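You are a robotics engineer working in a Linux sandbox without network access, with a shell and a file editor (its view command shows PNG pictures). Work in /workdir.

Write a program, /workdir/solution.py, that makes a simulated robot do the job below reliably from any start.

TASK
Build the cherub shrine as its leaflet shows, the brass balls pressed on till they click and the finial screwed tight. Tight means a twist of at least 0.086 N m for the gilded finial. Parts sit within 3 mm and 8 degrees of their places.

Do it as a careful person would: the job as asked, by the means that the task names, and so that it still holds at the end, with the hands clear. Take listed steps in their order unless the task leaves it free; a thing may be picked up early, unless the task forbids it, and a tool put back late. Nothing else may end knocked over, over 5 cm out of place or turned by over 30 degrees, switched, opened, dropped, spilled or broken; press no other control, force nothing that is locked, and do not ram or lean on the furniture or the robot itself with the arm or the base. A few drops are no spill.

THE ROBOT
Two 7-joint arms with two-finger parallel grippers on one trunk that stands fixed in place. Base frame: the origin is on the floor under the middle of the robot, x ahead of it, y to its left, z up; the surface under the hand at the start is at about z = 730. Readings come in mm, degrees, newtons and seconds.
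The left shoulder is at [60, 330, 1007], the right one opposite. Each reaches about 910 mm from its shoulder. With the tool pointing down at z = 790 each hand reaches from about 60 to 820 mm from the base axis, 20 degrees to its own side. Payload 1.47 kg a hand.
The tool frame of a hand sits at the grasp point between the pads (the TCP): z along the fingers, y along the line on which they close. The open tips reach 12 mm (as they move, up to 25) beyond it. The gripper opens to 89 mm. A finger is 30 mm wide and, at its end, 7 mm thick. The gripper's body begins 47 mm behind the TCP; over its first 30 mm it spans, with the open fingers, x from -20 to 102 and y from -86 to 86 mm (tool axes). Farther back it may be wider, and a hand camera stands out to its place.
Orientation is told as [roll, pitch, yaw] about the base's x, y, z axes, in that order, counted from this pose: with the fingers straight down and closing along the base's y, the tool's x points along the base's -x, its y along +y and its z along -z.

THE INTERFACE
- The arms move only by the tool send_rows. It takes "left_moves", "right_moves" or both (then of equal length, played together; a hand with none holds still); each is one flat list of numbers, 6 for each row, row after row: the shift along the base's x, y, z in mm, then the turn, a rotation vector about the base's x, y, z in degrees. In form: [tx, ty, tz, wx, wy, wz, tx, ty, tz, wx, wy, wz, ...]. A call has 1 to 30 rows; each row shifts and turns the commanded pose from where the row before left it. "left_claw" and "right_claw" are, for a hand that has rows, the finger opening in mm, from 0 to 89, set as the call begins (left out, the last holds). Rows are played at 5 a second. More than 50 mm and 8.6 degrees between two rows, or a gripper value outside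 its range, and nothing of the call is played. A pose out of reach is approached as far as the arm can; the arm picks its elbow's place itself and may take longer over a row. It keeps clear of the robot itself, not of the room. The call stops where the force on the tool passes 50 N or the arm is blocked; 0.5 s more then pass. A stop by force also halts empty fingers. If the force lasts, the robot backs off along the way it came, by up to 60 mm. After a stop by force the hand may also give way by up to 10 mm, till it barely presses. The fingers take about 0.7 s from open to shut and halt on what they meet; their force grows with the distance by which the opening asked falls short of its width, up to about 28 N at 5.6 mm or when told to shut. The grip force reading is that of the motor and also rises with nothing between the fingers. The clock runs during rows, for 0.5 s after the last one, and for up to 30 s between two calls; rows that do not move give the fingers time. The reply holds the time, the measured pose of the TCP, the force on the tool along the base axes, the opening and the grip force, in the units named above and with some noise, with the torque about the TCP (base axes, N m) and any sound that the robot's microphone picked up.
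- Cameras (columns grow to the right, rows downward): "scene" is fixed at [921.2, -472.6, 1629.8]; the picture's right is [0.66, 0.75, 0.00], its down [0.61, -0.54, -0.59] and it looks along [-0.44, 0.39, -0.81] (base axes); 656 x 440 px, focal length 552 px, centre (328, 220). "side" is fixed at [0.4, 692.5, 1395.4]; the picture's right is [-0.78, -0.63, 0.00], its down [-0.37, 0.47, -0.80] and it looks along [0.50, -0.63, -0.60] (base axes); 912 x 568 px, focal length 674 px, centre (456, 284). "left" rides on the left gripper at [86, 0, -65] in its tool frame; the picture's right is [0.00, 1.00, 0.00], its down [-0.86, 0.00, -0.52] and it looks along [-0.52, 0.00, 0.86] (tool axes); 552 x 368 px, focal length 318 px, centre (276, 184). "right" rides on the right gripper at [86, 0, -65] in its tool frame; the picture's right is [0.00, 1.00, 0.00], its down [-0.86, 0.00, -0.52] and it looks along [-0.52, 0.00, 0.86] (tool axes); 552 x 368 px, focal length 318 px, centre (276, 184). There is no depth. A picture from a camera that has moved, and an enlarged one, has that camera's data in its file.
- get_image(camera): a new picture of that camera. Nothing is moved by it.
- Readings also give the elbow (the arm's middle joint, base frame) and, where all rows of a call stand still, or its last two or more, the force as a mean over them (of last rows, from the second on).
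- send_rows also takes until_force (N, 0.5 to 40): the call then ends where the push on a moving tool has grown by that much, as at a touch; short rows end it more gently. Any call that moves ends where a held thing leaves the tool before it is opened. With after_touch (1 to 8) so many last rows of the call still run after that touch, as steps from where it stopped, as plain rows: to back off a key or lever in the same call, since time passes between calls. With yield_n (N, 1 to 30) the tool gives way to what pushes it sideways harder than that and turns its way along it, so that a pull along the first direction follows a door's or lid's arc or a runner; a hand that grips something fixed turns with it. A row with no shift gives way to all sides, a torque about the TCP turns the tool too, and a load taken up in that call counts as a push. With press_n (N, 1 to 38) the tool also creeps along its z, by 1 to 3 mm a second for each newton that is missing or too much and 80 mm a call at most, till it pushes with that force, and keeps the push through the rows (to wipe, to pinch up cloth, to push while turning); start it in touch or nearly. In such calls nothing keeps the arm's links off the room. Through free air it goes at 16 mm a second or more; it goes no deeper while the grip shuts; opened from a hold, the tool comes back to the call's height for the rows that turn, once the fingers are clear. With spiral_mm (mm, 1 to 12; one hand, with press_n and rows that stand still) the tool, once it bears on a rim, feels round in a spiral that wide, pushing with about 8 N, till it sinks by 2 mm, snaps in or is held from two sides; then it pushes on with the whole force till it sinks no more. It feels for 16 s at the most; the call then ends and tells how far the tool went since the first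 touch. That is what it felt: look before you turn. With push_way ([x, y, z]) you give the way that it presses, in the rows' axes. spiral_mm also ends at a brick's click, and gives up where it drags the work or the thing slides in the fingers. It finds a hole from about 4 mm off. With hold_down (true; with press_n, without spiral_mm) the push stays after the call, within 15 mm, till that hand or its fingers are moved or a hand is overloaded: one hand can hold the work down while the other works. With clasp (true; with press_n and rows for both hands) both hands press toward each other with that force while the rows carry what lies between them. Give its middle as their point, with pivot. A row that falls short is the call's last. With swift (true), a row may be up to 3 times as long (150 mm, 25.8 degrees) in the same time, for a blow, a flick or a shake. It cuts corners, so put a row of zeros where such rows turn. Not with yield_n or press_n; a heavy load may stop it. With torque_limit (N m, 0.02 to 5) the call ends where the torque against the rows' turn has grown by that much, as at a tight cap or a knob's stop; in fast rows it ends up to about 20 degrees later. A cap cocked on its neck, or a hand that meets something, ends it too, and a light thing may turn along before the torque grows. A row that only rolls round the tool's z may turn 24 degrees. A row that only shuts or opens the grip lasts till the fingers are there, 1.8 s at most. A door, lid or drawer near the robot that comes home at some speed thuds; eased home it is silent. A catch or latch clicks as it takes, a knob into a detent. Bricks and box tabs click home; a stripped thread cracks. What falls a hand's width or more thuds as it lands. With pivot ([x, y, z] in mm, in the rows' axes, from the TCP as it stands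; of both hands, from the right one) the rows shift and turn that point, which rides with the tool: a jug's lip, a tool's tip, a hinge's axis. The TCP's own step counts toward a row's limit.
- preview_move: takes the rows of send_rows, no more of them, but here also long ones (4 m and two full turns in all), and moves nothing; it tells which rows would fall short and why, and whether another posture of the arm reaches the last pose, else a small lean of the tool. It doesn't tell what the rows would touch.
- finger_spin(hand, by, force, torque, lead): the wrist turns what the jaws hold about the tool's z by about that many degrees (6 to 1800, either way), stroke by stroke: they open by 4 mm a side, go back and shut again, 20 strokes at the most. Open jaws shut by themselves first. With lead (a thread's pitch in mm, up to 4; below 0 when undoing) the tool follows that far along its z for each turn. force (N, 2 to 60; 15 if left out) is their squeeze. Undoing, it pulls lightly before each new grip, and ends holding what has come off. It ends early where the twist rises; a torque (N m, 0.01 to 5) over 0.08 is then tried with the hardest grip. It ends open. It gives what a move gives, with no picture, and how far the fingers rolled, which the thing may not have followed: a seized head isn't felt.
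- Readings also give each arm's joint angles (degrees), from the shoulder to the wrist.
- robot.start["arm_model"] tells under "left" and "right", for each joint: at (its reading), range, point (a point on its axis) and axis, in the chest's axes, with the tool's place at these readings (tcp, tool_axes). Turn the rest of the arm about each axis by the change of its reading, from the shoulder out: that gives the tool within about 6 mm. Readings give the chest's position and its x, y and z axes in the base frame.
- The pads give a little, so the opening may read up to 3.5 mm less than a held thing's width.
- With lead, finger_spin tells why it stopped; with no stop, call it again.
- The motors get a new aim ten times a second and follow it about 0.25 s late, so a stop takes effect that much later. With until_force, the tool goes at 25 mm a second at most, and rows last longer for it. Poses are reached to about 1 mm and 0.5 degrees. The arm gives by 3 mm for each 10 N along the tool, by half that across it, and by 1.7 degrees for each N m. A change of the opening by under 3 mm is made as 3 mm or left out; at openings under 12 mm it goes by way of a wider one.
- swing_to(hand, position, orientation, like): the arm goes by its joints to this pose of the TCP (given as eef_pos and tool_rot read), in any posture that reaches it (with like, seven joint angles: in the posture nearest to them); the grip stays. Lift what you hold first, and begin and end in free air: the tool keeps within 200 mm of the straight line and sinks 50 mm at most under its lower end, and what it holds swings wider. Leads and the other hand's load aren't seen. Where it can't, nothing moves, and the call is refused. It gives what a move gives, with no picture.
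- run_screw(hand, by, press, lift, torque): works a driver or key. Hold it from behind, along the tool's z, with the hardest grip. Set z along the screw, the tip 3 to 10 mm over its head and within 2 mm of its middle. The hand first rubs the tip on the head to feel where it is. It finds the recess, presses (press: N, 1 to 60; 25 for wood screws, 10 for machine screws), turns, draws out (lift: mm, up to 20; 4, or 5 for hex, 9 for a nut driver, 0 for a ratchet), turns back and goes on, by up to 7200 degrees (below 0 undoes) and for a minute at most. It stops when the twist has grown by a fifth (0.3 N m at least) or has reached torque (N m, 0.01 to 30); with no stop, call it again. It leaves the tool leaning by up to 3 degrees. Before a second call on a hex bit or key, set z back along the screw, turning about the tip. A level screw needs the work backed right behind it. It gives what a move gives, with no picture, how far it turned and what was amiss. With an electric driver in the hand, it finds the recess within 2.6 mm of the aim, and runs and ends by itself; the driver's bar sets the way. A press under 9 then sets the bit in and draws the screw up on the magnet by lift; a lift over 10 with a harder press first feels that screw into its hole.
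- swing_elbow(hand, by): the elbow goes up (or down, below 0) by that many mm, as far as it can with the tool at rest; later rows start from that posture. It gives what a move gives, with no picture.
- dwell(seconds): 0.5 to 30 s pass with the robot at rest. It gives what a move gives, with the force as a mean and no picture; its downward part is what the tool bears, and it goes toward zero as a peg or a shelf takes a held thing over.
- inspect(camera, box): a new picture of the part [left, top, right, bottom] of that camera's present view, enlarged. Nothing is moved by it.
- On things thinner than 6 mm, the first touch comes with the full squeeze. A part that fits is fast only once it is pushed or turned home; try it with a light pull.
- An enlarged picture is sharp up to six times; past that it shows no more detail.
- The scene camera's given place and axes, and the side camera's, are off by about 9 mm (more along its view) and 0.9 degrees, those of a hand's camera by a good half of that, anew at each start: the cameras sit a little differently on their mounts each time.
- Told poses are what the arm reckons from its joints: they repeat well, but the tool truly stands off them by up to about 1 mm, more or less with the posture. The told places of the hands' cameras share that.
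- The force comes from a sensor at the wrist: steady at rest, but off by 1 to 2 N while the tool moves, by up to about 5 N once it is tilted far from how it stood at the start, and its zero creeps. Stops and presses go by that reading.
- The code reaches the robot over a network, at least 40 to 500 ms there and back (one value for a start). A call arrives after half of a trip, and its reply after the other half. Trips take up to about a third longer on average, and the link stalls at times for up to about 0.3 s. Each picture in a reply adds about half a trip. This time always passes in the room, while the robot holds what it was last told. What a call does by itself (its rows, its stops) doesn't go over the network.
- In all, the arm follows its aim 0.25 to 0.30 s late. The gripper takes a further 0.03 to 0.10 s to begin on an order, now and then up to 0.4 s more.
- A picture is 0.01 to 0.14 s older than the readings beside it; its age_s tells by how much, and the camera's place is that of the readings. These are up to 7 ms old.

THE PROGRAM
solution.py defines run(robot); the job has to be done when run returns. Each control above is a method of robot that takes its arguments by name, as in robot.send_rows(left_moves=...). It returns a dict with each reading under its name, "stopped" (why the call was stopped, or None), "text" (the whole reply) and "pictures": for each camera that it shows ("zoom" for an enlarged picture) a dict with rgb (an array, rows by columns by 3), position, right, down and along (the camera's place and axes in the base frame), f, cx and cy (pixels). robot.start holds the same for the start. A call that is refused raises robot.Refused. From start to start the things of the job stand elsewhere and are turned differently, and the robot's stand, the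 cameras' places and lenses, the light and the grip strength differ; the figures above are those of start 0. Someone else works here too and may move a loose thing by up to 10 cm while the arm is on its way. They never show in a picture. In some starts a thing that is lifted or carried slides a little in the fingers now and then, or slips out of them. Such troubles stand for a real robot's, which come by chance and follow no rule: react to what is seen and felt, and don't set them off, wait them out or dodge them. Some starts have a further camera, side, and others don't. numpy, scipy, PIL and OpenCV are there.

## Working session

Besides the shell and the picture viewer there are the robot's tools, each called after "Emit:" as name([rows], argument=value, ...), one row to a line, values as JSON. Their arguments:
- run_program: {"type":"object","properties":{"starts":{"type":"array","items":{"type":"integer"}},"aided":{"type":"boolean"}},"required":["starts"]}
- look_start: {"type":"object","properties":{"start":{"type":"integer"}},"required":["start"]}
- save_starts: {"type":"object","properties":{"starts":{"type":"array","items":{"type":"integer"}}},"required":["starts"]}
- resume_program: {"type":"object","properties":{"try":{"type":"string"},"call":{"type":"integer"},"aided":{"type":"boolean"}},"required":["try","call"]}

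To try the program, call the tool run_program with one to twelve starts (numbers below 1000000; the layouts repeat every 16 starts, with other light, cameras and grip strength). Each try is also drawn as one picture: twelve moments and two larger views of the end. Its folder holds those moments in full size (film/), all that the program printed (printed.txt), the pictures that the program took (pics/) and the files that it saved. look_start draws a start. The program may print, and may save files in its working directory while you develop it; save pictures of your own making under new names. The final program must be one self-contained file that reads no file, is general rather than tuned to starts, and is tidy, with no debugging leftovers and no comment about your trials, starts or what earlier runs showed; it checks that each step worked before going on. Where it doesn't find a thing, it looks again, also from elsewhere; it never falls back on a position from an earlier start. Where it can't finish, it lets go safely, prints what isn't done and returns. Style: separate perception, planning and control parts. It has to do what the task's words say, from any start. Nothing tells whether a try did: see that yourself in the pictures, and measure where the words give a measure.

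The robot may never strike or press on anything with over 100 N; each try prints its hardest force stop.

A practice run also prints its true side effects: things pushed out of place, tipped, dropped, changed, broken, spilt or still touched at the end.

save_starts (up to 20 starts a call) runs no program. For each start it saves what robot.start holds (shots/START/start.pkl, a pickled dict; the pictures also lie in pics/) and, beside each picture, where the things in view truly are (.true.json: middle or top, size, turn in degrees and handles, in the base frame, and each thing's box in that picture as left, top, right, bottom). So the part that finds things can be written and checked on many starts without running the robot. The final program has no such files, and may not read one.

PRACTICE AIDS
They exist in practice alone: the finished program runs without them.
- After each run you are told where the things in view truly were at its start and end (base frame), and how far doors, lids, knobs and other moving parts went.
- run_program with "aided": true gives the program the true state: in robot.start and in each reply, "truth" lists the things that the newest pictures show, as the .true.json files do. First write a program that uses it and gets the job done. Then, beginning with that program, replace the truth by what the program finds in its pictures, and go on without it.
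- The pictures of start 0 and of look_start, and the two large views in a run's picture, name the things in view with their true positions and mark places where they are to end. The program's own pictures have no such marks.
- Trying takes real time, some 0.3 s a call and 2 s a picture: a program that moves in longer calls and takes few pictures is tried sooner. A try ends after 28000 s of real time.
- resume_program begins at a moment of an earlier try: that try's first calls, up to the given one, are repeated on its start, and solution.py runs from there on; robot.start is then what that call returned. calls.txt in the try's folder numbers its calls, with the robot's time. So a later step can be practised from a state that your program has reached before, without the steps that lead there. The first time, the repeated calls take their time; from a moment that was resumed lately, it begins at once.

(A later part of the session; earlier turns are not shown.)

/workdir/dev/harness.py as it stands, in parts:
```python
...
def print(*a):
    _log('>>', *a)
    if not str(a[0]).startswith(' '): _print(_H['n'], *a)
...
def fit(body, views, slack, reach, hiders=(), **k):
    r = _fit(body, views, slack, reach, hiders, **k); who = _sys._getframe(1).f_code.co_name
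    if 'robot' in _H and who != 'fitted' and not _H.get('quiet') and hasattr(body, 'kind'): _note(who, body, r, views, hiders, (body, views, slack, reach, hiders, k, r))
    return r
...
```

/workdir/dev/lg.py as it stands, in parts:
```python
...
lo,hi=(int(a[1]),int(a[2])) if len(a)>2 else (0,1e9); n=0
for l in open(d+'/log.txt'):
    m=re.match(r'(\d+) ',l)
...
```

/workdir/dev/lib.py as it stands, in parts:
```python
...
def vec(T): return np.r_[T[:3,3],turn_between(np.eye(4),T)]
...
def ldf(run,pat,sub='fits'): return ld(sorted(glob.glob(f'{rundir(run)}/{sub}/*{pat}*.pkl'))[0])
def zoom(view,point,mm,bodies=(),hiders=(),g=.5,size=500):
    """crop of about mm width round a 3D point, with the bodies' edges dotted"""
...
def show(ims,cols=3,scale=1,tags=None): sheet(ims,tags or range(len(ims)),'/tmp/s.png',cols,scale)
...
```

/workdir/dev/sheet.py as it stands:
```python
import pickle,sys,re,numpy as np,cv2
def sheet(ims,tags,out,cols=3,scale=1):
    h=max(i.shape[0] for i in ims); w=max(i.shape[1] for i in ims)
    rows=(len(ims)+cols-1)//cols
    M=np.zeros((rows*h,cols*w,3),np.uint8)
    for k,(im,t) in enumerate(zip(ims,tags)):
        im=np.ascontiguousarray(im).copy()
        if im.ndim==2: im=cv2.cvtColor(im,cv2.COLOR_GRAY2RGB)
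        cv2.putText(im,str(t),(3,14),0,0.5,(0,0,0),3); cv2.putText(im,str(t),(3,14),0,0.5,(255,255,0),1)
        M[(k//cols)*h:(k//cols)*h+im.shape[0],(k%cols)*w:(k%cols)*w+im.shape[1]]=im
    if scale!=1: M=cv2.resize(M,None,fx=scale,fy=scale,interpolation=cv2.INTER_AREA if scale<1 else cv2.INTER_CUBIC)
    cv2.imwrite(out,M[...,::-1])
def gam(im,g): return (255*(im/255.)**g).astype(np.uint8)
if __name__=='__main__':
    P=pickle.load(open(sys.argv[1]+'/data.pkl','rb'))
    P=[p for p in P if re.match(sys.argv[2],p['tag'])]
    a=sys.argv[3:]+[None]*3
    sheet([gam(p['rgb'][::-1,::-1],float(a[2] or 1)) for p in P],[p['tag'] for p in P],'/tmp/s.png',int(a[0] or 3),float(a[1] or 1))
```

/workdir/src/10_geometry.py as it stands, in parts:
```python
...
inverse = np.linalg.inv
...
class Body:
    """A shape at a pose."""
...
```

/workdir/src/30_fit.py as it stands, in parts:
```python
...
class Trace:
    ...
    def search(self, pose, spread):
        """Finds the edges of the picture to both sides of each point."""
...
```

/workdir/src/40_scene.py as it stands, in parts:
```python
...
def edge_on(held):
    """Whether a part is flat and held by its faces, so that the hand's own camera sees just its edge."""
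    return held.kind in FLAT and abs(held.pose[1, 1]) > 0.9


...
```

```bash
cd /workdir/dev; cat > /tmp/x.py <<'EOF'
from lib import *
R='053_start107'
ims=[]
for pat in ('0913_325','0917_329'):
    body,views,slack,reach,hiders,k,r=ldf(R,pat)
    v=views[0]; b=Body(body.shape,r.pose)
    print(pat,vec(r.pose),r.support)
    ims.append(zoom(v,b.middle,85,[b],hiders)); ims.append(zoom(v,b.middle,85))
show(ims,2)
EOF
python3 - < /tmp/x.py; cat ../src/30_fit.py
```

```text
0913_325 [   5.19   -0.41   38.62  118.89 -119.62  -16.4 ] 0.4201531017386005
0917_329 [   7.28   -0.14   36.35  118.84 -120.58  -16.69] 0.43248089257116973
# ---------------------------------------------------------------------------
# Perception: fitting a shape's edges to pictures
# ---------------------------------------------------------------------------

OPPONENT = np.array([[0.33, 0.34, 0.33], [0.7, -0.7, 0.0], [0.4, 0.4, -0.8]], np.float32)


class View:
    """A picture with its camera.

    `doubt` is how far the camera may stand off its pose, and `cast` is the hue in which
    it shows the board.
    """

    def __init__(self, picture, pose, hiders=(), doubt=0.3, cast=(0, 0)):
        self.pose, self.hiders, self.doubt, self.cast = pose, list(hiders), doubt, cast
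        self.focal = picture["f"]
        self.centre = np.array([picture["cx"], picture["cy"]]) - 0.5
        self.rgb = np.ascontiguousarray(picture["rgb"])

    @property
    def eye(self):
        return self.pose[:3, 3]

    def from_tool(self, mount, hiders=()):
        """The same picture, told in the frame of the tool that carries the camera."""
        view = copy.copy(self)
        view.pose, view.hiders, view.doubt = mount, list(hiders), 0
        return view

    def project(self, points):
        local = (points - self.eye) @ self.pose[:3, :3]
        return self.centre + self.focal * local[..., :2] / np.maximum(local[..., 2:], 1e-3)

    def contains(self, points, border=3):
        pixels = self.project(points)
        return ((pixels > border) & (pixels < np.array(self.rgb.shape[1::-1]) - 1 - border)).all(-1)

    def pixel_size(self, point):
        return max((point - self.eye) @ self.pose[:3, 2], 60) / self.focal

    def on_level(self, pixels, z):
        """Where the rays through pixels meet a level plane."""
        rays = (pixels - self.centre) / self.focal @ self.pose[:3, :2].T + self.pose[:3, 2]
        return self.eye + rays * (z - self.eye[2]) / np.minimum(rays[..., 2:], -1e-3)

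    def visible(self, points, bodies=()):
        seen = self.contains(points)
        for body in (*bodies, *self.hiders):
            if seen.any():
                seen[seen] = ~body.hides(points[seen], self.eye)
        return seen


@lru_cache(maxsize=12)
def slopes_of(view, blur):
    """A view's colour gradients at one scale, and the gradient that counts as a faint edge."""
    smooth = cv2.GaussianBlur(cv2.transform(view.rgb.astype(np.float32), OPPONENT), (0, 0), blur)
    across, down = (cv2.Sobel(smooth, -1, *order, scale=blur / 3) for order in ((1, 0), (0, 1)))
    grain = np.percentile(length(across[::7, ::7]), 35)
    return across, down, 2 * grain + 0.02 * smooth[..., 0] + 0.4


class Trace:
    """A body's visible edges in one view, and the picture's edges beside them."""

    def __init__(self, body, view, hiders=(), count=300):
        self.view = view
        eye = transform(inverse(body.pose), view.eye)
        inside = view.contains(transform(body.pose, body.shape.contour(eye, 200)[0])).mean()
        points, ways, normals, self.spacing = body.shape.contour(eye, int(count / max(inside, 0.1)))
        lifted = transform(body.pose, points + 0.35 * normals)
        seen = view.visible(lifted, [body, *hiders])
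        self.points, self.ways = points[seen], ways[seen]
        self.pixel = view.pixel_size(lifted[seen].mean(0) if seen.any() else body.middle)

    def search(self, pose, spread):
        """Finds the edges of the picture to both sides of each point."""
        view = self.view
        self.spread = max(spread, 0.9 * self.pixel)
        self.origins = transform(pose, self.points)
        ways = self.ways @ pose[:3, :3].T
        self.sides = unit(np.cross(ways, self.origins - view.eye))
        pixels = view.project(self.origins)
        along = unit(view.project(self.origins + ways) - pixels).astype(np.float32)[:, None, None]
        step = max(self.spread / 6, 0.7 * self.pixel)
        half = int(3 * self.spread / step) + 2
        offsets = np.arange(-half, half + 1) * step
        places = pixels[:, None] + (view.project(self.origins + self.sides) - pixels)[:, None] * offsets[:, None]
        blur = 1.0 if step < 1.6 * self.pixel else 2.5
        across, down, faint = (interpolate(image, places) for image in slopes_of(view, blur))
        crossing = length(across * along[..., 1] - down * along[..., 0])
        skew = length(across * along[..., 0] + down * along[..., 1])
        before, here, after = crossing[:, :-2], crossing[:, 1:-1], crossing[:, 2:]
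        peak = (here > before) & (here >= after)
        power = np.maximum(here ** 2 - 6 * skew[:, 1:-1] ** 2, 0) * peak
        self.quality = power / (here ** 2 + faint[:, 1:-1] ** 2)
        self.pull = self.quality * np.sqrt(np.minimum(here / faint[:, 1:-1], 9))
        self.offsets = offsets[1:-1] + peak * step * (after - before) / (4 * here - 2 * (before + after) + 1e-6)

    def _nearness(self, pose):
        gone = ((transform(pose, self.points) - self.origins) * self.sides).sum(1)
        gaps = self.offsets - gone[:, None]
        return gaps, np.exp(-0.5 * (gaps / self.spread) ** 2)

    def misses(self, pose):
        """For each point: the way to its likely edge, and the trust in that."""
        gaps, nearness = self._nearness(pose)
        weights = nearness * self.pull
        total = weights.sum(1)
        return (weights * gaps).sum(1) / (total + 1e-9), total / (total + 0.4)

    def support(self, pose):
        """For each point: how well the picture has an edge there, from 0 to 1."""
        return (self._nearness(pose)[1] * self.quality).max(1, initial=0)


@dataclass
class Fit:
    """A fitted pose, the share of its edges that the pictures bear out, and their length."""

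    pose: np.ndarray
    support: float
    extent: float

    @property
    def evidence(self):
        return (self.support - 0.2) * np.sqrt(self.extent)


def best_borne(results):
    return max(results, key=lambda result: result.support)


def fit(body, views, slack, reach, hiders=(), pivot=None, count=300):
    """Moves a body till its edges lie on those in the views.

    `slack` is how far it is expected to be off: three shifts and three turns about its
    middle or a `pivot`. Edges are sought from about `reach` away.
    """
    frame = shift(*(body.middle if pivot is None else pivot))
    spreads = np.geomspace(max(reach, 0.3), 0.25, 2 + int(np.log2(max(reach, 0.3) / 0.25)))
    doubts = np.r_[slack, np.repeat([view.doubt for view in views], 3)]
    prior = 1 / np.maximum(doubts, 1e-4) ** 2
    state, pose, traces = np.zeros(len(prior)), body.pose, []
    for stage, spread in enumerate(spreads):
        if stage in (0, len(spreads) - 2):
            traces = [Trace(Body(body.shape, pose), view, hiders, count) for view in views]
        drifts = state[6:].reshape(-1, 3)
        for trace, drift in zip(traces, drifts):
            trace.search(shift(*drift) @ pose, spread)
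        for _ in range(3):
            normal, pull = np.diag(prior), -prior * state
            for index, (trace, drift) in enumerate(zip(traces, drifts)):
                misses, trust = trace.misses(shift(*drift) @ pose)
                levers = np.radians(np.cross(trace.origins - frame[:3, 3], trace.sides))
                rows = np.c_[trace.sides, levers, trace.sides]
                weighted = rows.T * trust / (2 * trace.spread ** 2)
                own = np.r_[:6, 6 + 3 * index:9 + 3 * index]
                normal[np.ix_(own, own)] += weighted @ rows
                pull[own] += weighted @ misses
            state += np.linalg.solve(normal, pull)
            pose = frame @ shift(*state[:3]) @ turn(*state[3:6]) @ inverse(frame) @ body.pose
    extent = sum(len(trace.points) * trace.spacing for trace in traces)
    borne = sum(trace.support(shift(*drift) @ pose).sum() * trace.spacing
                for trace, drift in zip(traces, state[6:].reshape(-1, 3)))
    return Fit(pose, borne / (extent + 2), extent)


def firmness(body, view, hiders, point):
    """How well a view fixes a standing body's place near a point: the length of edge for the worst direction."""
    trace = Trace(body, view, hiders, 200)
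    points = transform(body.pose, trace.points)
    sides = unit(np.cross(trace.ways @ body.pose[:3, :3].T, points - view.eye))
    rows = np.c_[sides[:, :2], np.cross(points - point, sides)[:, 2] / 30]
    return np.linalg.eigvalsh(rows.T @ rows)[0] * trace.spacing
```

View /tmp/s.png

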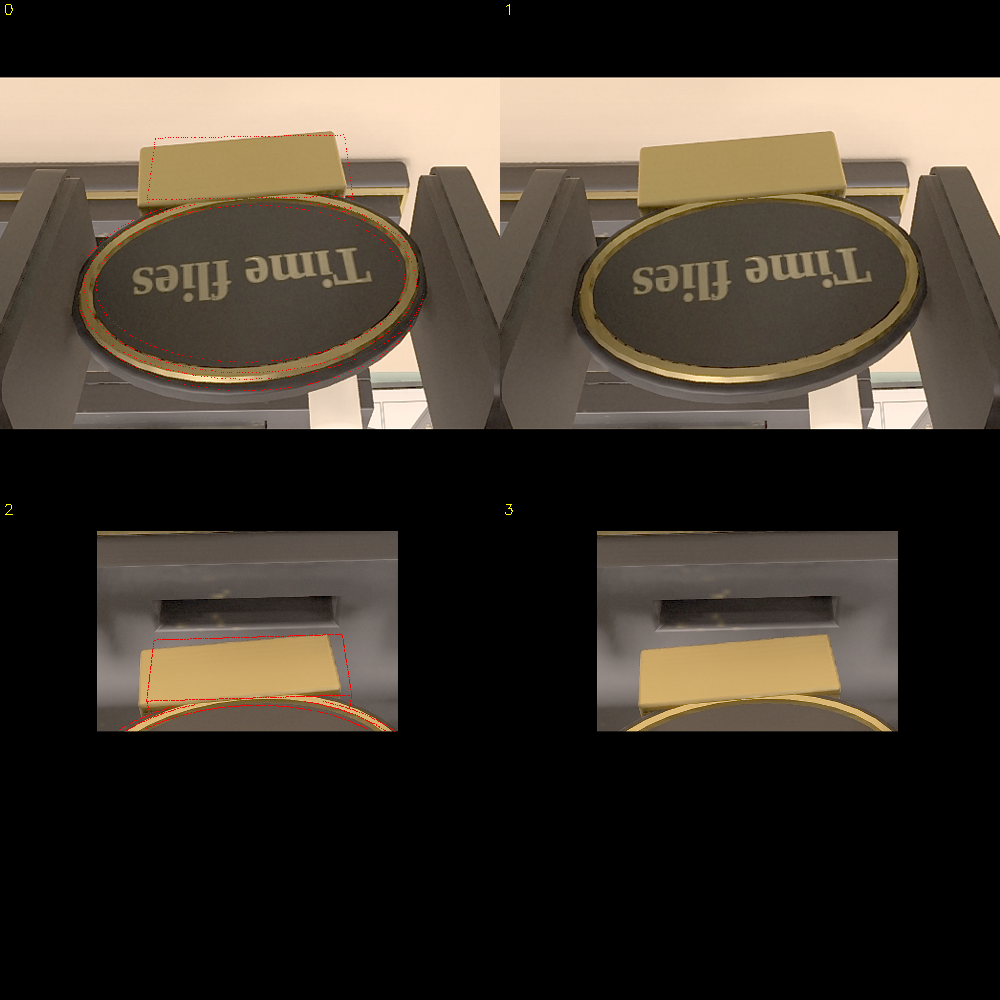

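```bash
cd /workdir; cat src/35_find.py
```

```text
# ---------------------------------------------------------------------------
# Perception: finding things by their colour and outline
# ---------------------------------------------------------------------------

TABLE_HUE = np.array([-0.245, -0.2])
COLOURS = ("table", "board", "brass", "red", "white", "dark", "gilded", "print")


def hues_of(view):
    """How red, how yellow and how bright each pixel is, as logarithms."""
    red, green, blue = cv2.split(np.log(cv2.GaussianBlur(view.rgb.astype(np.float32), (0, 0), 1) + 8))
    return red - green, (red + green) / 2 - blue, np.maximum(red, green)


def colour_cast(view):
    """The board's hue in a picture that shows much of it and of the table."""
    bins = np.linspace(-0.6, 0.8, 141)
    counts = ndimage.gaussian_filter(np.histogram2d(*map(np.ravel, hues_of(view)[:2]), bins)[0], 1.5)
    paired = counts * ndimage.shift(counts, -100 * TABLE_HUE, order=1)
    return bins[list(np.unravel_index(paired.argmax(), paired.shape))] + 0.005


@lru_cache(maxsize=64)
def colours_of(view):
    """For each pixel, one bit for each of the COLOURS that it has."""
    red, yellow, bright = hues_of(view)
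    red, yellow = red - view.cast[0], yellow - view.cast[1]
    green, tan = red < -0.18, np.hypot(red, yellow) < 0.05
    ground = (bright + 0.2 * green)[green | tan]
    bright = bright - (np.percentile(ground[::9], 70) if len(ground) > 5000 else np.percentile(bright, 97))
    table, board = green & (bright > -1), tan & (bright > -0.7)
    cog = (red > 0.12) & (red > 0.55 * yellow)
    brass = (yellow > 0.15 - 0.2 * np.minimum(bright, 0)) & ~cog
    white = (yellow < -0.045) & (bright > -0.25) & ~green
    dark = ((bright < -0.65) | (yellow < -0.17) & (bright < -0.25)) & ~(table | brass | cog)
    glare = (bright > 0.15) & ~(white | green)
    masks = (table, board, brass, cog | glare & ~brass, white, dark, dark | brass | glare, ~(table | board))
    return sum(mask.astype(np.uint8) << bit for bit, mask in enumerate(masks))


class Carving:
    """For the points of a grid over the table: in what share of the views each has a colour.

    Views in which a known body covers the point are left out.
    """

    def __init__(self, views, bodies, low, high, cell):
        self.views, self.low, self.cell = views, np.array(low, float), cell
        self.size = tuple(int(cells) + 1 for cells in (high - self.low) / cell)
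        self.grid = self.low + cell * np.dstack(np.meshgrid(*map(np.arange, self.size)))
        self._images = [cv2.merge([colours_of(view), self.cover(view, bodies)]) for view in views]
        self._layers = {}

    @staticmethod
    def cover(view, bodies):
        """For each pixel, up to which height over the table a known body hides things."""
        cover = np.zeros(view.rgb.shape[:2], np.uint8)
        hulls = [transform(body.pose, hull) for body in (*bodies, *view.hiders) for hull in body.shape.hulls]
        for hull in sorted(hulls, key=lambda hull: hull[:, 2].max()):
            outline = cv2.convexHull(np.clip(view.project(hull), -9000, 9000).astype(np.int32))
            height = float(np.clip(hull[:, 2].max() - TABLE_HEIGHT, 0, 255))
            cv2.fillConvexPoly(cover, outline, height)
            cv2.polylines(cover, [outline], True, height, 4)
        return cover

    def layer(self, colour, z):
        height = round((z - TABLE_HEIGHT) / (1.5 * self.cell)) * 1.5 * self.cell
        if (colour, height) not in self._layers:
            hits, seen = np.zeros((2, *self.size[::-1]), np.uint8)
            plane = np.array([(self.cell, 0, self.low[0]), (0, self.cell, self.low[1]),
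                              (0, 0, TABLE_HEIGHT + height), (0, 0, 1)])
            for view, image in zip(self.views, self._images):
                lens = np.c_[view.focal * np.eye(3, 2), (*view.centre, 1)]
                colours, cover = cv2.split(cv2.warpPerspective(
                    image, lens @ inverse(view.pose)[:3] @ plane, self.size,
                    flags=cv2.INTER_NEAREST | cv2.WARP_INVERSE_MAP, borderValue=(0, 255)))
                free = cover <= int(np.clip(height - 2, 0, 254))
                seen += free
                hits += free & (colours >> COLOURS.index(colour))
            self._layers[colour, height] = (hits / (seen + np.float32(0.2))).astype(np.float16)
        return self._layers[colour, height]

    def share(self, colour, places, offsets):
        """For each place, the mean share of a colour at offsets from it (their z is absolute)."""
        cells = np.rint((places + offsets[:, None, :2] - self.low) / self.cell).astype(int)
        cells = np.clip(cells, 0, np.subtract(self.size, 1)) @ (1, self.size[0])
        return np.mean([self.layer(colour, z).take(row) for z, row in zip(offsets[:, 2], cells)], axis=0)


def resting(kind, rest):
    """The pose of a part that rests on the plane z = 0, its middle over the origin."""
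    body = Body(kind.shape, turn(*rest))
    return shift(*-body.middle[:2], -body.corners[:, 2].min()) @ body.pose


@lru_cache(maxsize=None)
def template(kind, rest):
    """Points on top of a resting part, near its outline, and points in the air just beside it."""
    body = Body(kind.shape, resting(kind, rest))
    high = body.bounds[1]
    step = 0.7 * (high[0] * high[1]) ** 0.25
    places = np.dstack(np.meshgrid(*[np.arange(-count, count + 1) * step for count in high[:2] // step + 3]))
    points = np.c_[places.reshape(-1, 2), np.full(places.size // 2, high[2])]
    falling = np.arange(len(points))
    while len(falling):
        room = body.distance(points[falling])
        points[falling, 2] -= np.maximum(room, 0) + 0.5
        falling = falling[(room > 0) & (points[falling, 2] > 0)]
    tops = points[:, 2].reshape(places.shape[:2])
    away, nearest = ndimage.distance_transform_edt(tops <= 0, return_indices=True)
    within = ndimage.distance_transform_edt(tops > 0)
    points = np.dstack([places, tops[tuple(nearest)]])
    return [np.random.default_rng(0).permutation(points[(depth > 0) & (depth < most)])[:70]
            for depth, most in ((within, 3), (away, 2))]


def distance_to(bodies, points):
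    return np.min([body.distance(points, 30) for body in bodies], axis=0, initial=np.inf)


def proposals(carving, kind, levels, allowed, yaws, least=0.28):
    """Poses at which a part would account for the colours seen, with scores up to 1.

    `allowed` tells for points on a level whether the part could rest there.
    """
    found = []
    for rest, level in itertools.product(kind.rests, levels):
        on, beside = template(kind, rest)
        patch = int(np.ptp(on[:, :2], axis=0).mean() * 0.7 / carving.cell) | 1
        shares = carving.layer(kind.colour, level + np.median(on[:, 2])).astype(np.float32)
        places = carving.grid[cv2.blur(shares, (patch, patch)) > 0.3]
        places = places[allowed(np.c_[places, np.full(len(places), level)])]
        if not len(places):
            continue
        for yaw in [0] if kind.round and rest in (STANDING, UPENDED) else yaws:
            pose = shift(z=level) @ turn(z=yaw)
            scores = (carving.share(kind.colour, places, transform(pose, on))
                      - 0.8 * carving.share(kind.colour, places, transform(pose, beside)))
            while scores.max() > least:
                place = places[scores.argmax()]
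                found.append((scores.max(), Thing(kind.shape, shift(*place) @ pose @ resting(kind, rest), kind)))
                scores[length(places - place) < kind.shape.radius] = 0
    return found


@dataclass(eq=False)
class Thing(Body):
    """A body of a known kind, and how well the pictures bore it out."""

    kind: Kind
    support: float = 1.0

    def at(self, pose):
        return replace(self, pose=pose)

    @property
    def foot(self):
        """The corners of its underside."""
        return self.corners[self.shape.corners[:, 2] < 0.1]

    @property
    def marks(self):
        """Its corners, and points along its edges."""
        return np.r_[self.corners, self.middle + samples_of(self.shape)[1] @ self.pose[:3, :3].T]

    @property
    def upright(self):
        return self.pose[2, 2] > 0.9

    def angle_to(self, pose):
        """By how much it is turned from a pose, as far as that can be told."""
        if not self.kind.round:
            return length(turn_between(self.pose, pose))
        angle = angle_between(self.pose[:3, 2], pose[:3, 2])
        return min(angle, 180 - angle) if self.kind.reversible else angle

    def reversed(self):
        """The same thing the other way round, in which it is most easily mistaken."""
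        axis = self.pose[:3, 0] if self.kind.round and abs(self.pose[2, 2]) > 0.9 else UP
        aside = {CANDLE: (0, 0, -2.7), PANEL: (0, 4.7, 0)}.get(self.kind, 0)  # The wick and the relief don't count.
        return self.at(turned(self.pose, 180 * axis, transform(self.pose, self.shape.middle + aside)))

    def keep_front(self, earlier):
        """The medallion's faces look alike, so it is taken to have turned as little as may be."""
        if self.kind is earlier.kind is MEDALLION:
            self.pose = min(self.pose, self.pose @ turn(z=180), key=earlier.angle_to)

    def look_alikes(self):
        """The same thing in all the poses that are hard to tell from each other."""
        if self.kind is not BALL:
            return [self, self.reversed()]
        turns = [(0, 0), *itertools.product(range(0, 360, 30), range(60, 180, 30)), (0, 180)]
        return [self.at(shift(*self.middle) @ turn(z=yaw) @ turn(x=tilt) @ shift(*-self.shape.middle))
                for yaw, tilt in turns]

    def overlaps(self, other):
        """Whether both are small parts and take up much the same room."""
        small = self.kind in SMALL and isinstance(other, Thing) and other.kind in SMALL
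        return small and other.distance(self.middle[None])[0] < 4 or small and length(self.middle - other.middle) < 12

    def is_like(self, other):
        swing = np.radians(self.angle_to(other.pose)) * self.shape.radius
        return self.kind is other.kind and max(swing, length(self.middle - other.middle)) < 10


def best_views(body, views, hiders, count):
    """The views that show most of a body, from different places."""
    points = body.corners[::len(body.shape.corners) // 40 + 1]
    points = body.middle + 0.8 * (points - body.middle)
    shares = [view.visible(points, hiders).mean() for view in views]
    ranked = sorted(zip(shares, views), key=lambda pair: -pair[0] ** 2 / pair[1].pixel_size(body.middle))
    return [view for share, view in ranked if share > 0.1][:count]


def rightly_facing(guesses, views, hiders):
    """Leaves out the guesses at the panel that take its mottled front for its plain back, or the reverse."""
    def agreement(panel, view):
        spots = transform(panel.pose, RELIEF)
        spots, side = spots[view.visible(spots, hiders)], unit(panel.middle - view.eye) @ panel.pose[:3, 1]
        if abs(side) < 0.4 or len(spots) < 0.7 * len(RELIEF):
            return 0
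        brightness = interpolate(hues_of(view)[2], view.project(spots))
        return np.sign(side * (np.percentile(abs(np.diff(brightness)), 75) - 0.1))

    return [guess for guess in guesses
            if guess.kind is not PANEL or sum(agreement(guess, view) for view in views) >= 0] or guesses


def recognise(guesses, views, hiders, reach):
    """Fits each guess and gives the one that the edges bear out best, with its fit."""
    def fitted(thing, reach, views):
        swivel = np.degrees(reach / thing.shape.radius)
        lean = 0 if abs(thing.pose[2, 2]) > 0.999 else swivel / 2
        result = fit(thing, views, [reach, reach, 0.3, lean, lean, swivel], reach, hiders, count=160)
        return replace(thing, pose=result.pose, support=result.support), result

    guesses = [*guesses, *[guess.at(guess.pose @ turn(z=TOOTH / 2)) for guess in guesses if guess.kind is COG]]
    rough = sorted((fitted(guess, reach, views[:3]) for guess in guesses), key=lambda pair: -pair[1].evidence)
    return max((fitted(thing, 0.7 * reach, views) for thing, _ in rough[:3]), key=lambda pair: pair[1].evidence)


def find(proposed, views, bodies, reach, most=np.inf, rejected=None):
    """Tries proposals against the pictures' edges, the likeliest first, and gives the things found.

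    What the edges don't bear out is added to `rejected`.
    """
    proposed = sorted(proposed, key=lambda pair: -pair[0])
    things = []
    while proposed and len(things) < most:
        top, first = proposed[0]
        here = [length((thing.middle - first.middle)[:2]) < 0.7 * first.shape.radius for _, thing in proposed]
        guesses = []
        for score, thing in itertools.compress(proposed, here):
            if score > 0.7 * top and not any(map(thing.is_like, guesses)):
                guesses.append(thing)
        proposed = [pair for pair, near in zip(proposed, here) if not near]
        hiders = [*bodies, *things]
        shown = best_views(first, views, hiders, 3 if first.shape.radius < 60 else 6)
        thing, result = recognise(guesses, shown, hiders, reach)
        if thing.kind in LARGE:
            thing, result = recognise(rightly_facing(thing.look_alikes(), shown, hiders), shown, hiders, 1.5 * reach)
        if any(map(thing.overlaps, hiders)):
            continue
        if result.support > max(0.25, 0.78 - top) and result.extent > 4 * thing.shape.radius:
            things.append(thing)
            room = thing.distance(np.reshape([other.middle for _, other in proposed], (-1, 3)))
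            proposed = list(itertools.compress(proposed, room > 7))
        elif rejected is not None:
            rejected.append(first)
    return things
```

```bash
cd /workdir; sed -n 1,84p src/40_scene.py
```

```text
# ---------------------------------------------------------------------------
# Perception: what stands where
# ---------------------------------------------------------------------------

LEVELS = (TABLE_HEIGHT, TABLE_HEIGHT + BOARD_THICKNESS)


def camera_mount(shots):
    """Where a hand's camera truly sits on it, from pictures of its fingers at known gaps."""
    poses, weights = [], []
    for view, gap in shots:
        body = jaws(gap)
        for reach in (5, 2, 0.4):
            result = fit(body, [view.from_tool(CAMERA)], [3, 3, 3, 0.6, 0.6, 0.6], reach, count=700)
            body.pose = result.pose
        poses.append(np.r_[result.pose[:3, 3], turn_between(np.eye(4), result.pose)])
        weights.append(result.support ** 4)
    mean = np.average(poses, 0, weights)
    return inverse(shift(*mean[:3]) @ turn(*mean[3:])) @ CAMERA


def find_bench(down, ahead):
    """The scene with its board and its leaflet, from views down and ahead; None if they don't show both."""
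    carving = Carving(down, [], (100, -800), (1300, 800), 8)
    boards = proposals(carving, BOARD, LEVELS[:1], lambda points: points[:, 0] < 900, range(-20, 21, 4))
    for board in find(boards, down, [], 8, most=1):
        def behind(points):
            return (abs(transform(inverse(board.pose), points)[:, :2] - (300, 0)) < (110, 300)).all(1)

        leaflets = proposals(carving, LEAFLET, LEVELS[:1], behind, range(-120, -59, 4), least=0.15)
        for leaflet in find(leaflets, down + ahead, [], 6, most=1):
            return Scene(board, leaflet)
    return None


def edge_on(held):
    """Whether a part is flat and held by its faces, so that the hand's own camera sees just its edge."""
    return held.kind in FLAT and abs(held.pose[1, 1]) > 0.9


def fit_held(held, view, gap, across, along=0.06):
    """A part's pose between the fingers, from the hand's own view in the tool's frame.

    It may have slid by about so much `across` the fingers and `along` them. If it is seen
    edge-on, only its lean can be told, and a ball's outline tells nothing of its turn.
    """
    reach = max(across, along)
    lean = 2.5 if held.kind is CASE or held.kind is DECK and gap < 40 else 0.3
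    slack = [across, 0.3, along, lean, 0.3 if held.kind is BALL else reach, lean]
    if edge_on(held):
        slack = [0, 0.3, 0, lean, 0, 0]
    return fit(held, [view], slack, reach, pivot=pad_middle(gap), count=400)


def fit_slid(held, view, gap, anyhow):
    """The pose of a part that may have slid in the fingers.

    One camera hardly tells a slide across them from one along them. The second is the likelier
    for all but small shifts, unless the part is suspected to have slid `anyhow`.
    """
    best, wide = (fit_held(held, view, gap, across) for across in (1, 5))
    if wide.support > best.support + 0.02:
        best = wide
    along, pad = fit_held(held, view, gap, 0.06, 6), pad_middle(gap)
    shifted = length(transform(best.pose @ inverse(held.pose), pad) - pad) > 1.3
    if along.support > best.support + (-0.05 if shifted else 0.15):
        best = along
    free = fit_held(held.at(best.pose), view, gap, 4, 4)
    return free if free.support > best.support + (0.04 if anyhow else 0.25) else best


def fit_face(held, view, gap):
    """A flat part's pose between the fingers, from a view of its face that shows them too."""
    def fit_jaws(pose, reach):
        return fit(replace(jaws(gap), pose=pose), [view], [1.5, 1.5, 1.5, 0.3, 0.3, 0.3], reach, [held], count=700)

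    rough = fit_jaws(np.eye(4), 3).pose  # A finger's shadow may have been taken for its tip.
    hand = best_borne(fit_jaws(shift(z=slide) @ rough, 0.8) for slide in (-3, 0, 3))
    view = view.from_tool(inverse(hand.pose) @ view.pose, fingers(gap))
    return best_borne(
        fit(held.at(shift(z=slide) @ held.pose), [view], [6, 0, 6, 0, 8, 0], reach, pivot=pad_middle(gap))
        for slide, reach in ((0, 2), (0, 6), (0, 12), (8, 5), (16, 5)))
```

```bash
cd /workdir/dev; cat > /tmp/x.py <<'EOF'
from lib import *
import re
for run in sorted(glob.glob('/workdir/runs/0[45][378]_start*')):
    if not re.search('04[78]|053',run): continue
    fs=sorted(glob.glob(run+'/fits/*fit_held_medallion.pkl'))
    byn={}
    for f in fs: byn.setdefault(os.path.basename(f)[:4],[]).append(f)
    log=open(run+'/log.txt').read()
    pecks=''.join('I' if ' IN ' in l else 'r' for l in log.split('\n') if l.startswith('>> peck medallion'))
    for n,ff in byn.items():
        if len(ff)<2: continue
        try: body,views,slack,reach,hiders,k,r=ld(ff[0])
        except Exception as e: print('x',e); continue
        if edge_on(body): continue
        out=[]
        for lx,lz,rc in((.3,.3,1),(3,.3,1),(3,.3,3),(3,3,3)):
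            q=fit(body,views,[1,.3,.06,lx,1,lz],rc,pivot=k['pivot'],count=400)
            d=inverse(body.pose)@q.pose
            out.append('%.2f x%+.1f y%+.1f r%+.1f z%+.1f'%(q.support,d[0,3],d[1,3],vec(d)[4],vec(d)[5]))
        print(run[-11:],n,pecks[:6].ljust(6),' | '.join(out))
EOF
python3 - < /tmp/x.py
```

```text
047_start74 0686 rrrI   0.56 x-0.2 y+0.8 r+0.2 z-0.1 | 0.57 x-0.3 y+0.8 r+0.5 z+0.1 | 0.57 x-0.3 y+0.8 r+0.5 z+0.2 | 0.56 x-0.3 y+0.8 r+0.4 z-0.5
047_start75 0691 I      0.55 x+0.1 y+1.4 r-0.2 z+0.1 | 0.55 x+0.2 y+1.4 r-0.4 z-0.0 | 0.55 x+0.2 y+1.4 r-0.4 z-0.1 | 0.55 x+0.2 y+1.4 r-0.2 z+0.1
047_start76 0651 rrrI   0.54 x+0.0 y+0.8 r+0.0 z-0.0 | 0.54 x+0.0 y+0.8 r-0.0 z-0.0 | 0.53 x+0.0 y+0.8 r+0.0 z-0.0 | 0.53 x+0.0 y+0.8 r-0.1 z-0.1
047_start77 0774 rrI    0.60 x+0.1 y+1.2 r-0.0 z+0.1 | 0.60 x+0.1 y+1.2 r+0.1 z+0.1 | 0.60 x+0.1 y+1.2 r+0.1 z+0.1 | 0.60 x+0.0 y+1.2 r+0.3 z+0.5
047_start78 0669 I      0.60 x-0.0 y+1.0 r+0.1 z-0.0 | 0.60 x-0.1 y+1.0 r+0.2 z+0.1 | 0.60 x-0.1 y+1.0 r+0.2 z+0.1 | 0.60 x-0.0 y+1.0 r+0.2 z-0.1
047_start79 0603 rrI    0.69 x-0.0 y-0.2 r+0.0 z+0.0 | 0.69 x-0.0 y-0.2 r+0.1 z+0.1 | 0.69 x-0.0 y-0.2 r+0.2 z+0.1 | 0.69 x-0.0 y-0.2 r+0.1 z+0.1
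047_start80 0766 rrrrrr 0.55 x-0.1 y+0.7 r+0.0 z-0.1 | 0.55 x-0.1 y+0.6 r+0.2 z-0.0 | 0.55 x-0.1 y+0.7 r+0.2 z-0.0 | 0.55 x+0.0 y+0.7 r-0.2 z-0.6
047_start81 0687 I      0.52 x+0.0 y+1.0 r-0.0 z+0.1 | 0.52 x+0.1 y+1.0 r-0.1 z+0.0 | 0.52 x+0.0 y+1.0 r+0.0 z+0.1 | 0.52 x-0.2 y+0.9 r+0.6 z+0.8
047_start82 0599 I      0.61 x+0.0 y+0.7 r-0.0 z+0.1 | 0.61 x+0.0 y+0.7 r-0.1 z+0.1 | 0.61 x+0.0 y+0.7 r-0.1 z+0.1 | 0.62 x-0.0 y+0.7 r+0.1 z+0.4
047_start83 1095 I      0.56 x-0.1 y+1.2 r+0.1 z-0.1 | 0.56 x-0.1 y+1.2 r+0.2 z-0.0 | 0.56 x-0.1 y+1.1 r+0.2 z-0.0 | 0.56 x-0.0 y+1.1 r-0.0 z-0.7
047_start84 0690 I      0.58 x+0.1 y+0.0 r+0.1 z-0.1 | 0.58 x+0.0 y+0.0 r+0.2 z-0.0 | 0.58 x+0.0 y+0.0 r+0.2 z+0.0 | 0.61 x+0.2 y-0.5 r-1.0 z-6.9
047_start85 0669 I      0.54 x-0.1 y+1.6 r+0.2 z-0.2 | 0.54 x-0.2 y+1.6 r+0.5 z+0.1 | 0.54 x-0.2 y+1.6 r+0.5 z+0.0 | 0.57 x-0.1 y+1.6 r+0.2 z-0.4
048_start86 0666 rrrI   0.69 x-0.0 y-0.1 r+0.0 z+0.1 | 0.70 x-0.1 y-0.1 r+0.2 z+0.1 | 0.70 x-0.1 y-0.2 r+0.2 z+0.1 | 0.70 x-0.1 y-0.2 r+0.1 z+0.1
048_start87 0690 rrrrrr 0.50 x-0.0 y-0.7 r-0.0 z-0.0 | 0.51 x-0.1 y-1.3 r+0.0 z-0.0 | 0.51 x-0.0 y-1.1 r-0.1 z-0.1 | 0.51 x-0.0 y-1.1 r-0.1 z-0.5
048_start88 0919 I      0.56 x+0.0 y+0.5 r-0.0 z+0.1 | 0.56 x+0.1 y+0.5 r-0.2 z-0.0 | 0.55 x+0.1 y+0.5 r-0.2 z-0.0 | 0.56 x-0.1 y+0.5 r+0.4 z+1.0
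048_start89 0676 I      0.54 x+0.1 y+1.6 r-0.1 z+0.2 | 0.53 x+0.1 y+1.6 r-0.2 z+0.1 | 0.54 x+0.1 y+1.6 r-0.2 z+0.1 | 0.53 x+0.1 y+1.6 r-0.0 z+0.5
048_start90 0669 I      0.48 x-0.1 y+1.5 r+0.2 z-0.0 | 0.48 x-0.2 y+1.5 r+0.7 z+0.3 | 0.48 x-0.2 y+1.5 r+0.7 z+0.3 | 0.50 x-0.1 y+1.5 r+0.4 z+0.2
048_start91 0625 I      0.49 x-0.1 y+0.8 r+0.3 z-0.2 | 0.50 x-0.3 y+1.0 r+0.8 z+0.1 | 0.49 x-0.3 y+0.7 r+0.8 z+0.1 | 0.49 x-0.1 y+0.4 r+0.3 z-0.9
048_start92 0738 I      0.56 x+0.1 y+0.6 r-0.0 z-0.0 | 0.56 x+0.1 y+0.6 r-0.0 z-0.0 | 0.56 x+0.1 y+0.6 r-0.0 z-0.0 | 0.56 x+0.1 y+0.6 r-0.1 z-0.2
048_start93 0671 rrI    0.56 x-0.0 y+0.4 r+0.1 z-0.1 | 0.56 x-0.1 y+0.4 r+0.2 z-0.0 | 0.56 x-0.1 y+0.4 r+0.2 z-0.0 | 0.56 x-0.0 y+0.4 r+0.1 z-0.2
048_start94 0597 rrrrrr 0.54 x+0.0 y+0.8 r-0.0 z+0.0 | 0.54 x-0.0 y+0.8 r+0.0 z+0.1 | 0.54 x-0.0 y+0.9 r-0.0 z+0.0 | 0.54 x-0.1 y+0.9 r+0.2 z+0.3
048_start94 0658 rrrrrr 0.53 x+0.1 y+1.9 r-0.0 z+0.1 | 0.53 x+0.1 y+1.9 r-0.1 z+0.1 | 0.52 x+0.1 y+1.9 r-0.1 z+0.1 | 0.52 x+0.0 y+1.9 r+0.1 z+0.5
048_start94 0674 rrrrrr 0.53 x-0.1 y+0.8 r+0.2 z-0.2 | 0.53 x-0.2 y+0.8 r+0.6 z+0.1 | 0.53 x-0.2 y+0.8 r+0.6 z+0.1 | 0.53 x-0.1 y+0.7 r+0.4 z-0.4
048_start95 0694 I      0.65 x+0.0 y-0.8 r+0.0 z+0.3 | 0.67 x-0.2 y-0.8 r+0.6 z+0.4 | 0.63 x-0.2 y-0.8 r+0.5 z+0.4 | 0.64 x+0.1 y-0.8 r-0.1 z+0.5
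048_start96 0998 I      0.68 x-0.1 y-0.7 r+0.0 z-0.1 | 0.68 x-0.1 y-0.7 r-0.1 z-0.1 | 0.68 x-0.1 y-0.7 r-0.1 z-0.1 | 0.68 x-0.2 y-0.7 r+0.3 z-0.3
048_start97 0607 I      0.60 x+0.0 y+1.2 r-0.0 z+0.0 | 0.60 x+0.1 y+1.2 r-0.1 z-0.0 | 0.61 x+0.1 y+1.2 r-0.1 z+0.0 | 0.61 x+0.0 y+1.2 r-0.0 z+0.2
53_start100 0675 I      0.50 x-0.1 y+0.4 r-0.0 z+0.1 | 0.49 x-0.0 y+1.1 r-0.2 z-0.0 | 0.49 x-0.1 y+0.6 r-0.0 z+0.0 | 0.49 x-0.2 y+0.5 r+0.3 z+1.4
53_start101 0688 rrrI   0.56 x-0.0 y+0.9 r+0.0 z+0.0 | 0.55 x-0.0 y+0.9 r+0.0 z+0.0 | 0.55 x-0.1 y+1.0 r+0.1 z+0.0 | 0.56 x-0.1 y+0.9 r+0.2 z+0.3
53_start102 0616 rrrI   0.68 x-0.0 y+0.2 r-0.0 z+0.3 | 0.68 x-0.2 y+0.2 r+0.4 z+0.4 | 0.69 x-0.1 y+0.2 r+0.4 z+0.4 | 0.69 x+0.0 y+0.2 r-0.1 z+0.5
53_start103 0776 I      0.70 x-0.2 y+0.1 r-0.2 z-0.2 | 0.70 x-0.2 y+0.1 r-0.1 z-0.5 | 0.70 x-0.2 y+0.1 r-0.1 z-0.5 | 0.70 x-0.1 y+0.1 r-0.7 z-0.2
53_start103 0792 I      0.58 x+0.2 y+0.8 r-0.2 z+0.1 | 0.58 x+0.3 y+0.8 r-0.4 z-0.1 | 0.58 x+0.3 y+0.8 r-0.4 z-0.1 | 0.58 x+0.2 y+0.8 r-0.2 z+0.2
53_start104 0628 I      0.58 x-0.1 y+1.0 r+0.0 z+0.1 | 0.58 x-0.1 y+1.0 r+0.1 z+0.2 | 0.58 x-0.1 y+1.0 r+0.1 z+0.2 | 0.58 x-0.2 y+1.0 r+0.4 z+0.9
53_start105 0627 I      0.54 x+0.2 y+0.5 r-0.2 z+0.2 | 0.56 x+0.2 y+0.5 r-0.3 z+0.1 | 0.56 x+0.2 y+0.5 r-0.3 z+0.1 | 0.57 x+0.0 y+0.4 r+0.4 z+1.4
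53_start106 0757 I      0.52 x-0.0 y+1.8 r+0.0 z+0.1 | 0.52 x-0.1 y+1.8 r+0.4 z+0.2 | 0.51 x-0.1 y+1.7 r+0.3 z+0.2 | 0.52 x-0.1 y+1.8 r+0.4 z+0.7
53_start107 0913 rrrrrr 0.42 x+0.4 y+1.9 r-0.4 z+0.3 | 0.51 x+2.5 y+1.7 r-6.1 z-1.5 | 0.51 x+2.5 y+1.7 r-6.2 z-1.5 | 0.53 x+2.3 y+1.8 r-5.4 z+0.0
53_start107 0978 rrrrrr 0.29 x-0.2 y+1.5 r-0.6 z+0.4 | 0.39 x+3.5 y+1.9 r-7.8 z-1.9 | 0.47 x+4.7 y+2.1 r-10.9 z-2.7 | 0.50 x+4.5 y+2.2 r-9.5 z+0.3
53_start107 1059 rrrrrr 0.31 x-0.2 y+3.6 r-0.2 z+0.2 | 0.32 x+1.6 y+3.6 r-3.3 z-0.8 | 0.38 x+2.6 y+3.9 r-5.6 z-1.4 | 0.38 x+2.6 y+3.9 r-5.3 z-0.7
53_start107 1197 rrrrrr 0.69 x+0.1 y+0.2 r-0.2 z+0.0 | 0.69 x+0.2 y+0.2 r-0.2 z-0.4 | 0.69 x+0.1 y+0.2 r-0.2 z-0.3 | 0.68 x+0.1 y+0.2 r-0.3 z+0.7
53_start107 1244 rrrrrr 0.49 x+0.1 y+0.5 r-0.1 z+0.0 | 0.49 x+0.1 y+0.5 r-0.2 z-0.1 | 0.49 x+0.1 y+0.4 r-0.1 z-0.1 | 0.48 x+0.1 y+0.4 r-0.2 z-0.4
53_start108 0636 I      0.57 x-0.1 y+0.6 r+0.1 z-0.0 | 0.57 x-0.2 y+0.6 r+0.2 z+0.1 | 0.57 x-0.2 y+0.6 r+0.2 z+0.1 | 0.57 x-0.1 y+0.6 r+0.2 z-0.0
53_start109 0792 I      0.56 x+0.0 y+0.6 r-0.0 z+0.0 | 0.56 x+0.0 y+0.6 r-0.1 z+0.0 | 0.56 x+0.1 y+0.6 r-0.1 z+0.0 | 0.56 x+0.0 y+0.6 r-0.0 z+0.2
053_start98 0634 rrrI   0.38 x+0.2 y+1.8 r-0.3 z+0.2 | 0.50 x+2.2 y+2.2 r-4.8 z-1.0 | 0.50 x+2.2 y+2.1 r-4.8 z-1.0 | 0.52 x+2.0 y+2.3 r-4.1 z+0.7
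053_start99 0688 rrrrrr 0.53 x+0.0 y+1.4 r-0.0 z+0.0 | 0.53 x-0.0 y+1.4 r-0.0 z+0.0 | 0.56 x-0.1 y+1.4 r+0.2 z+0.1 | 0.55 x-0.1 y+1.4 r+0.3 z+0.2
```

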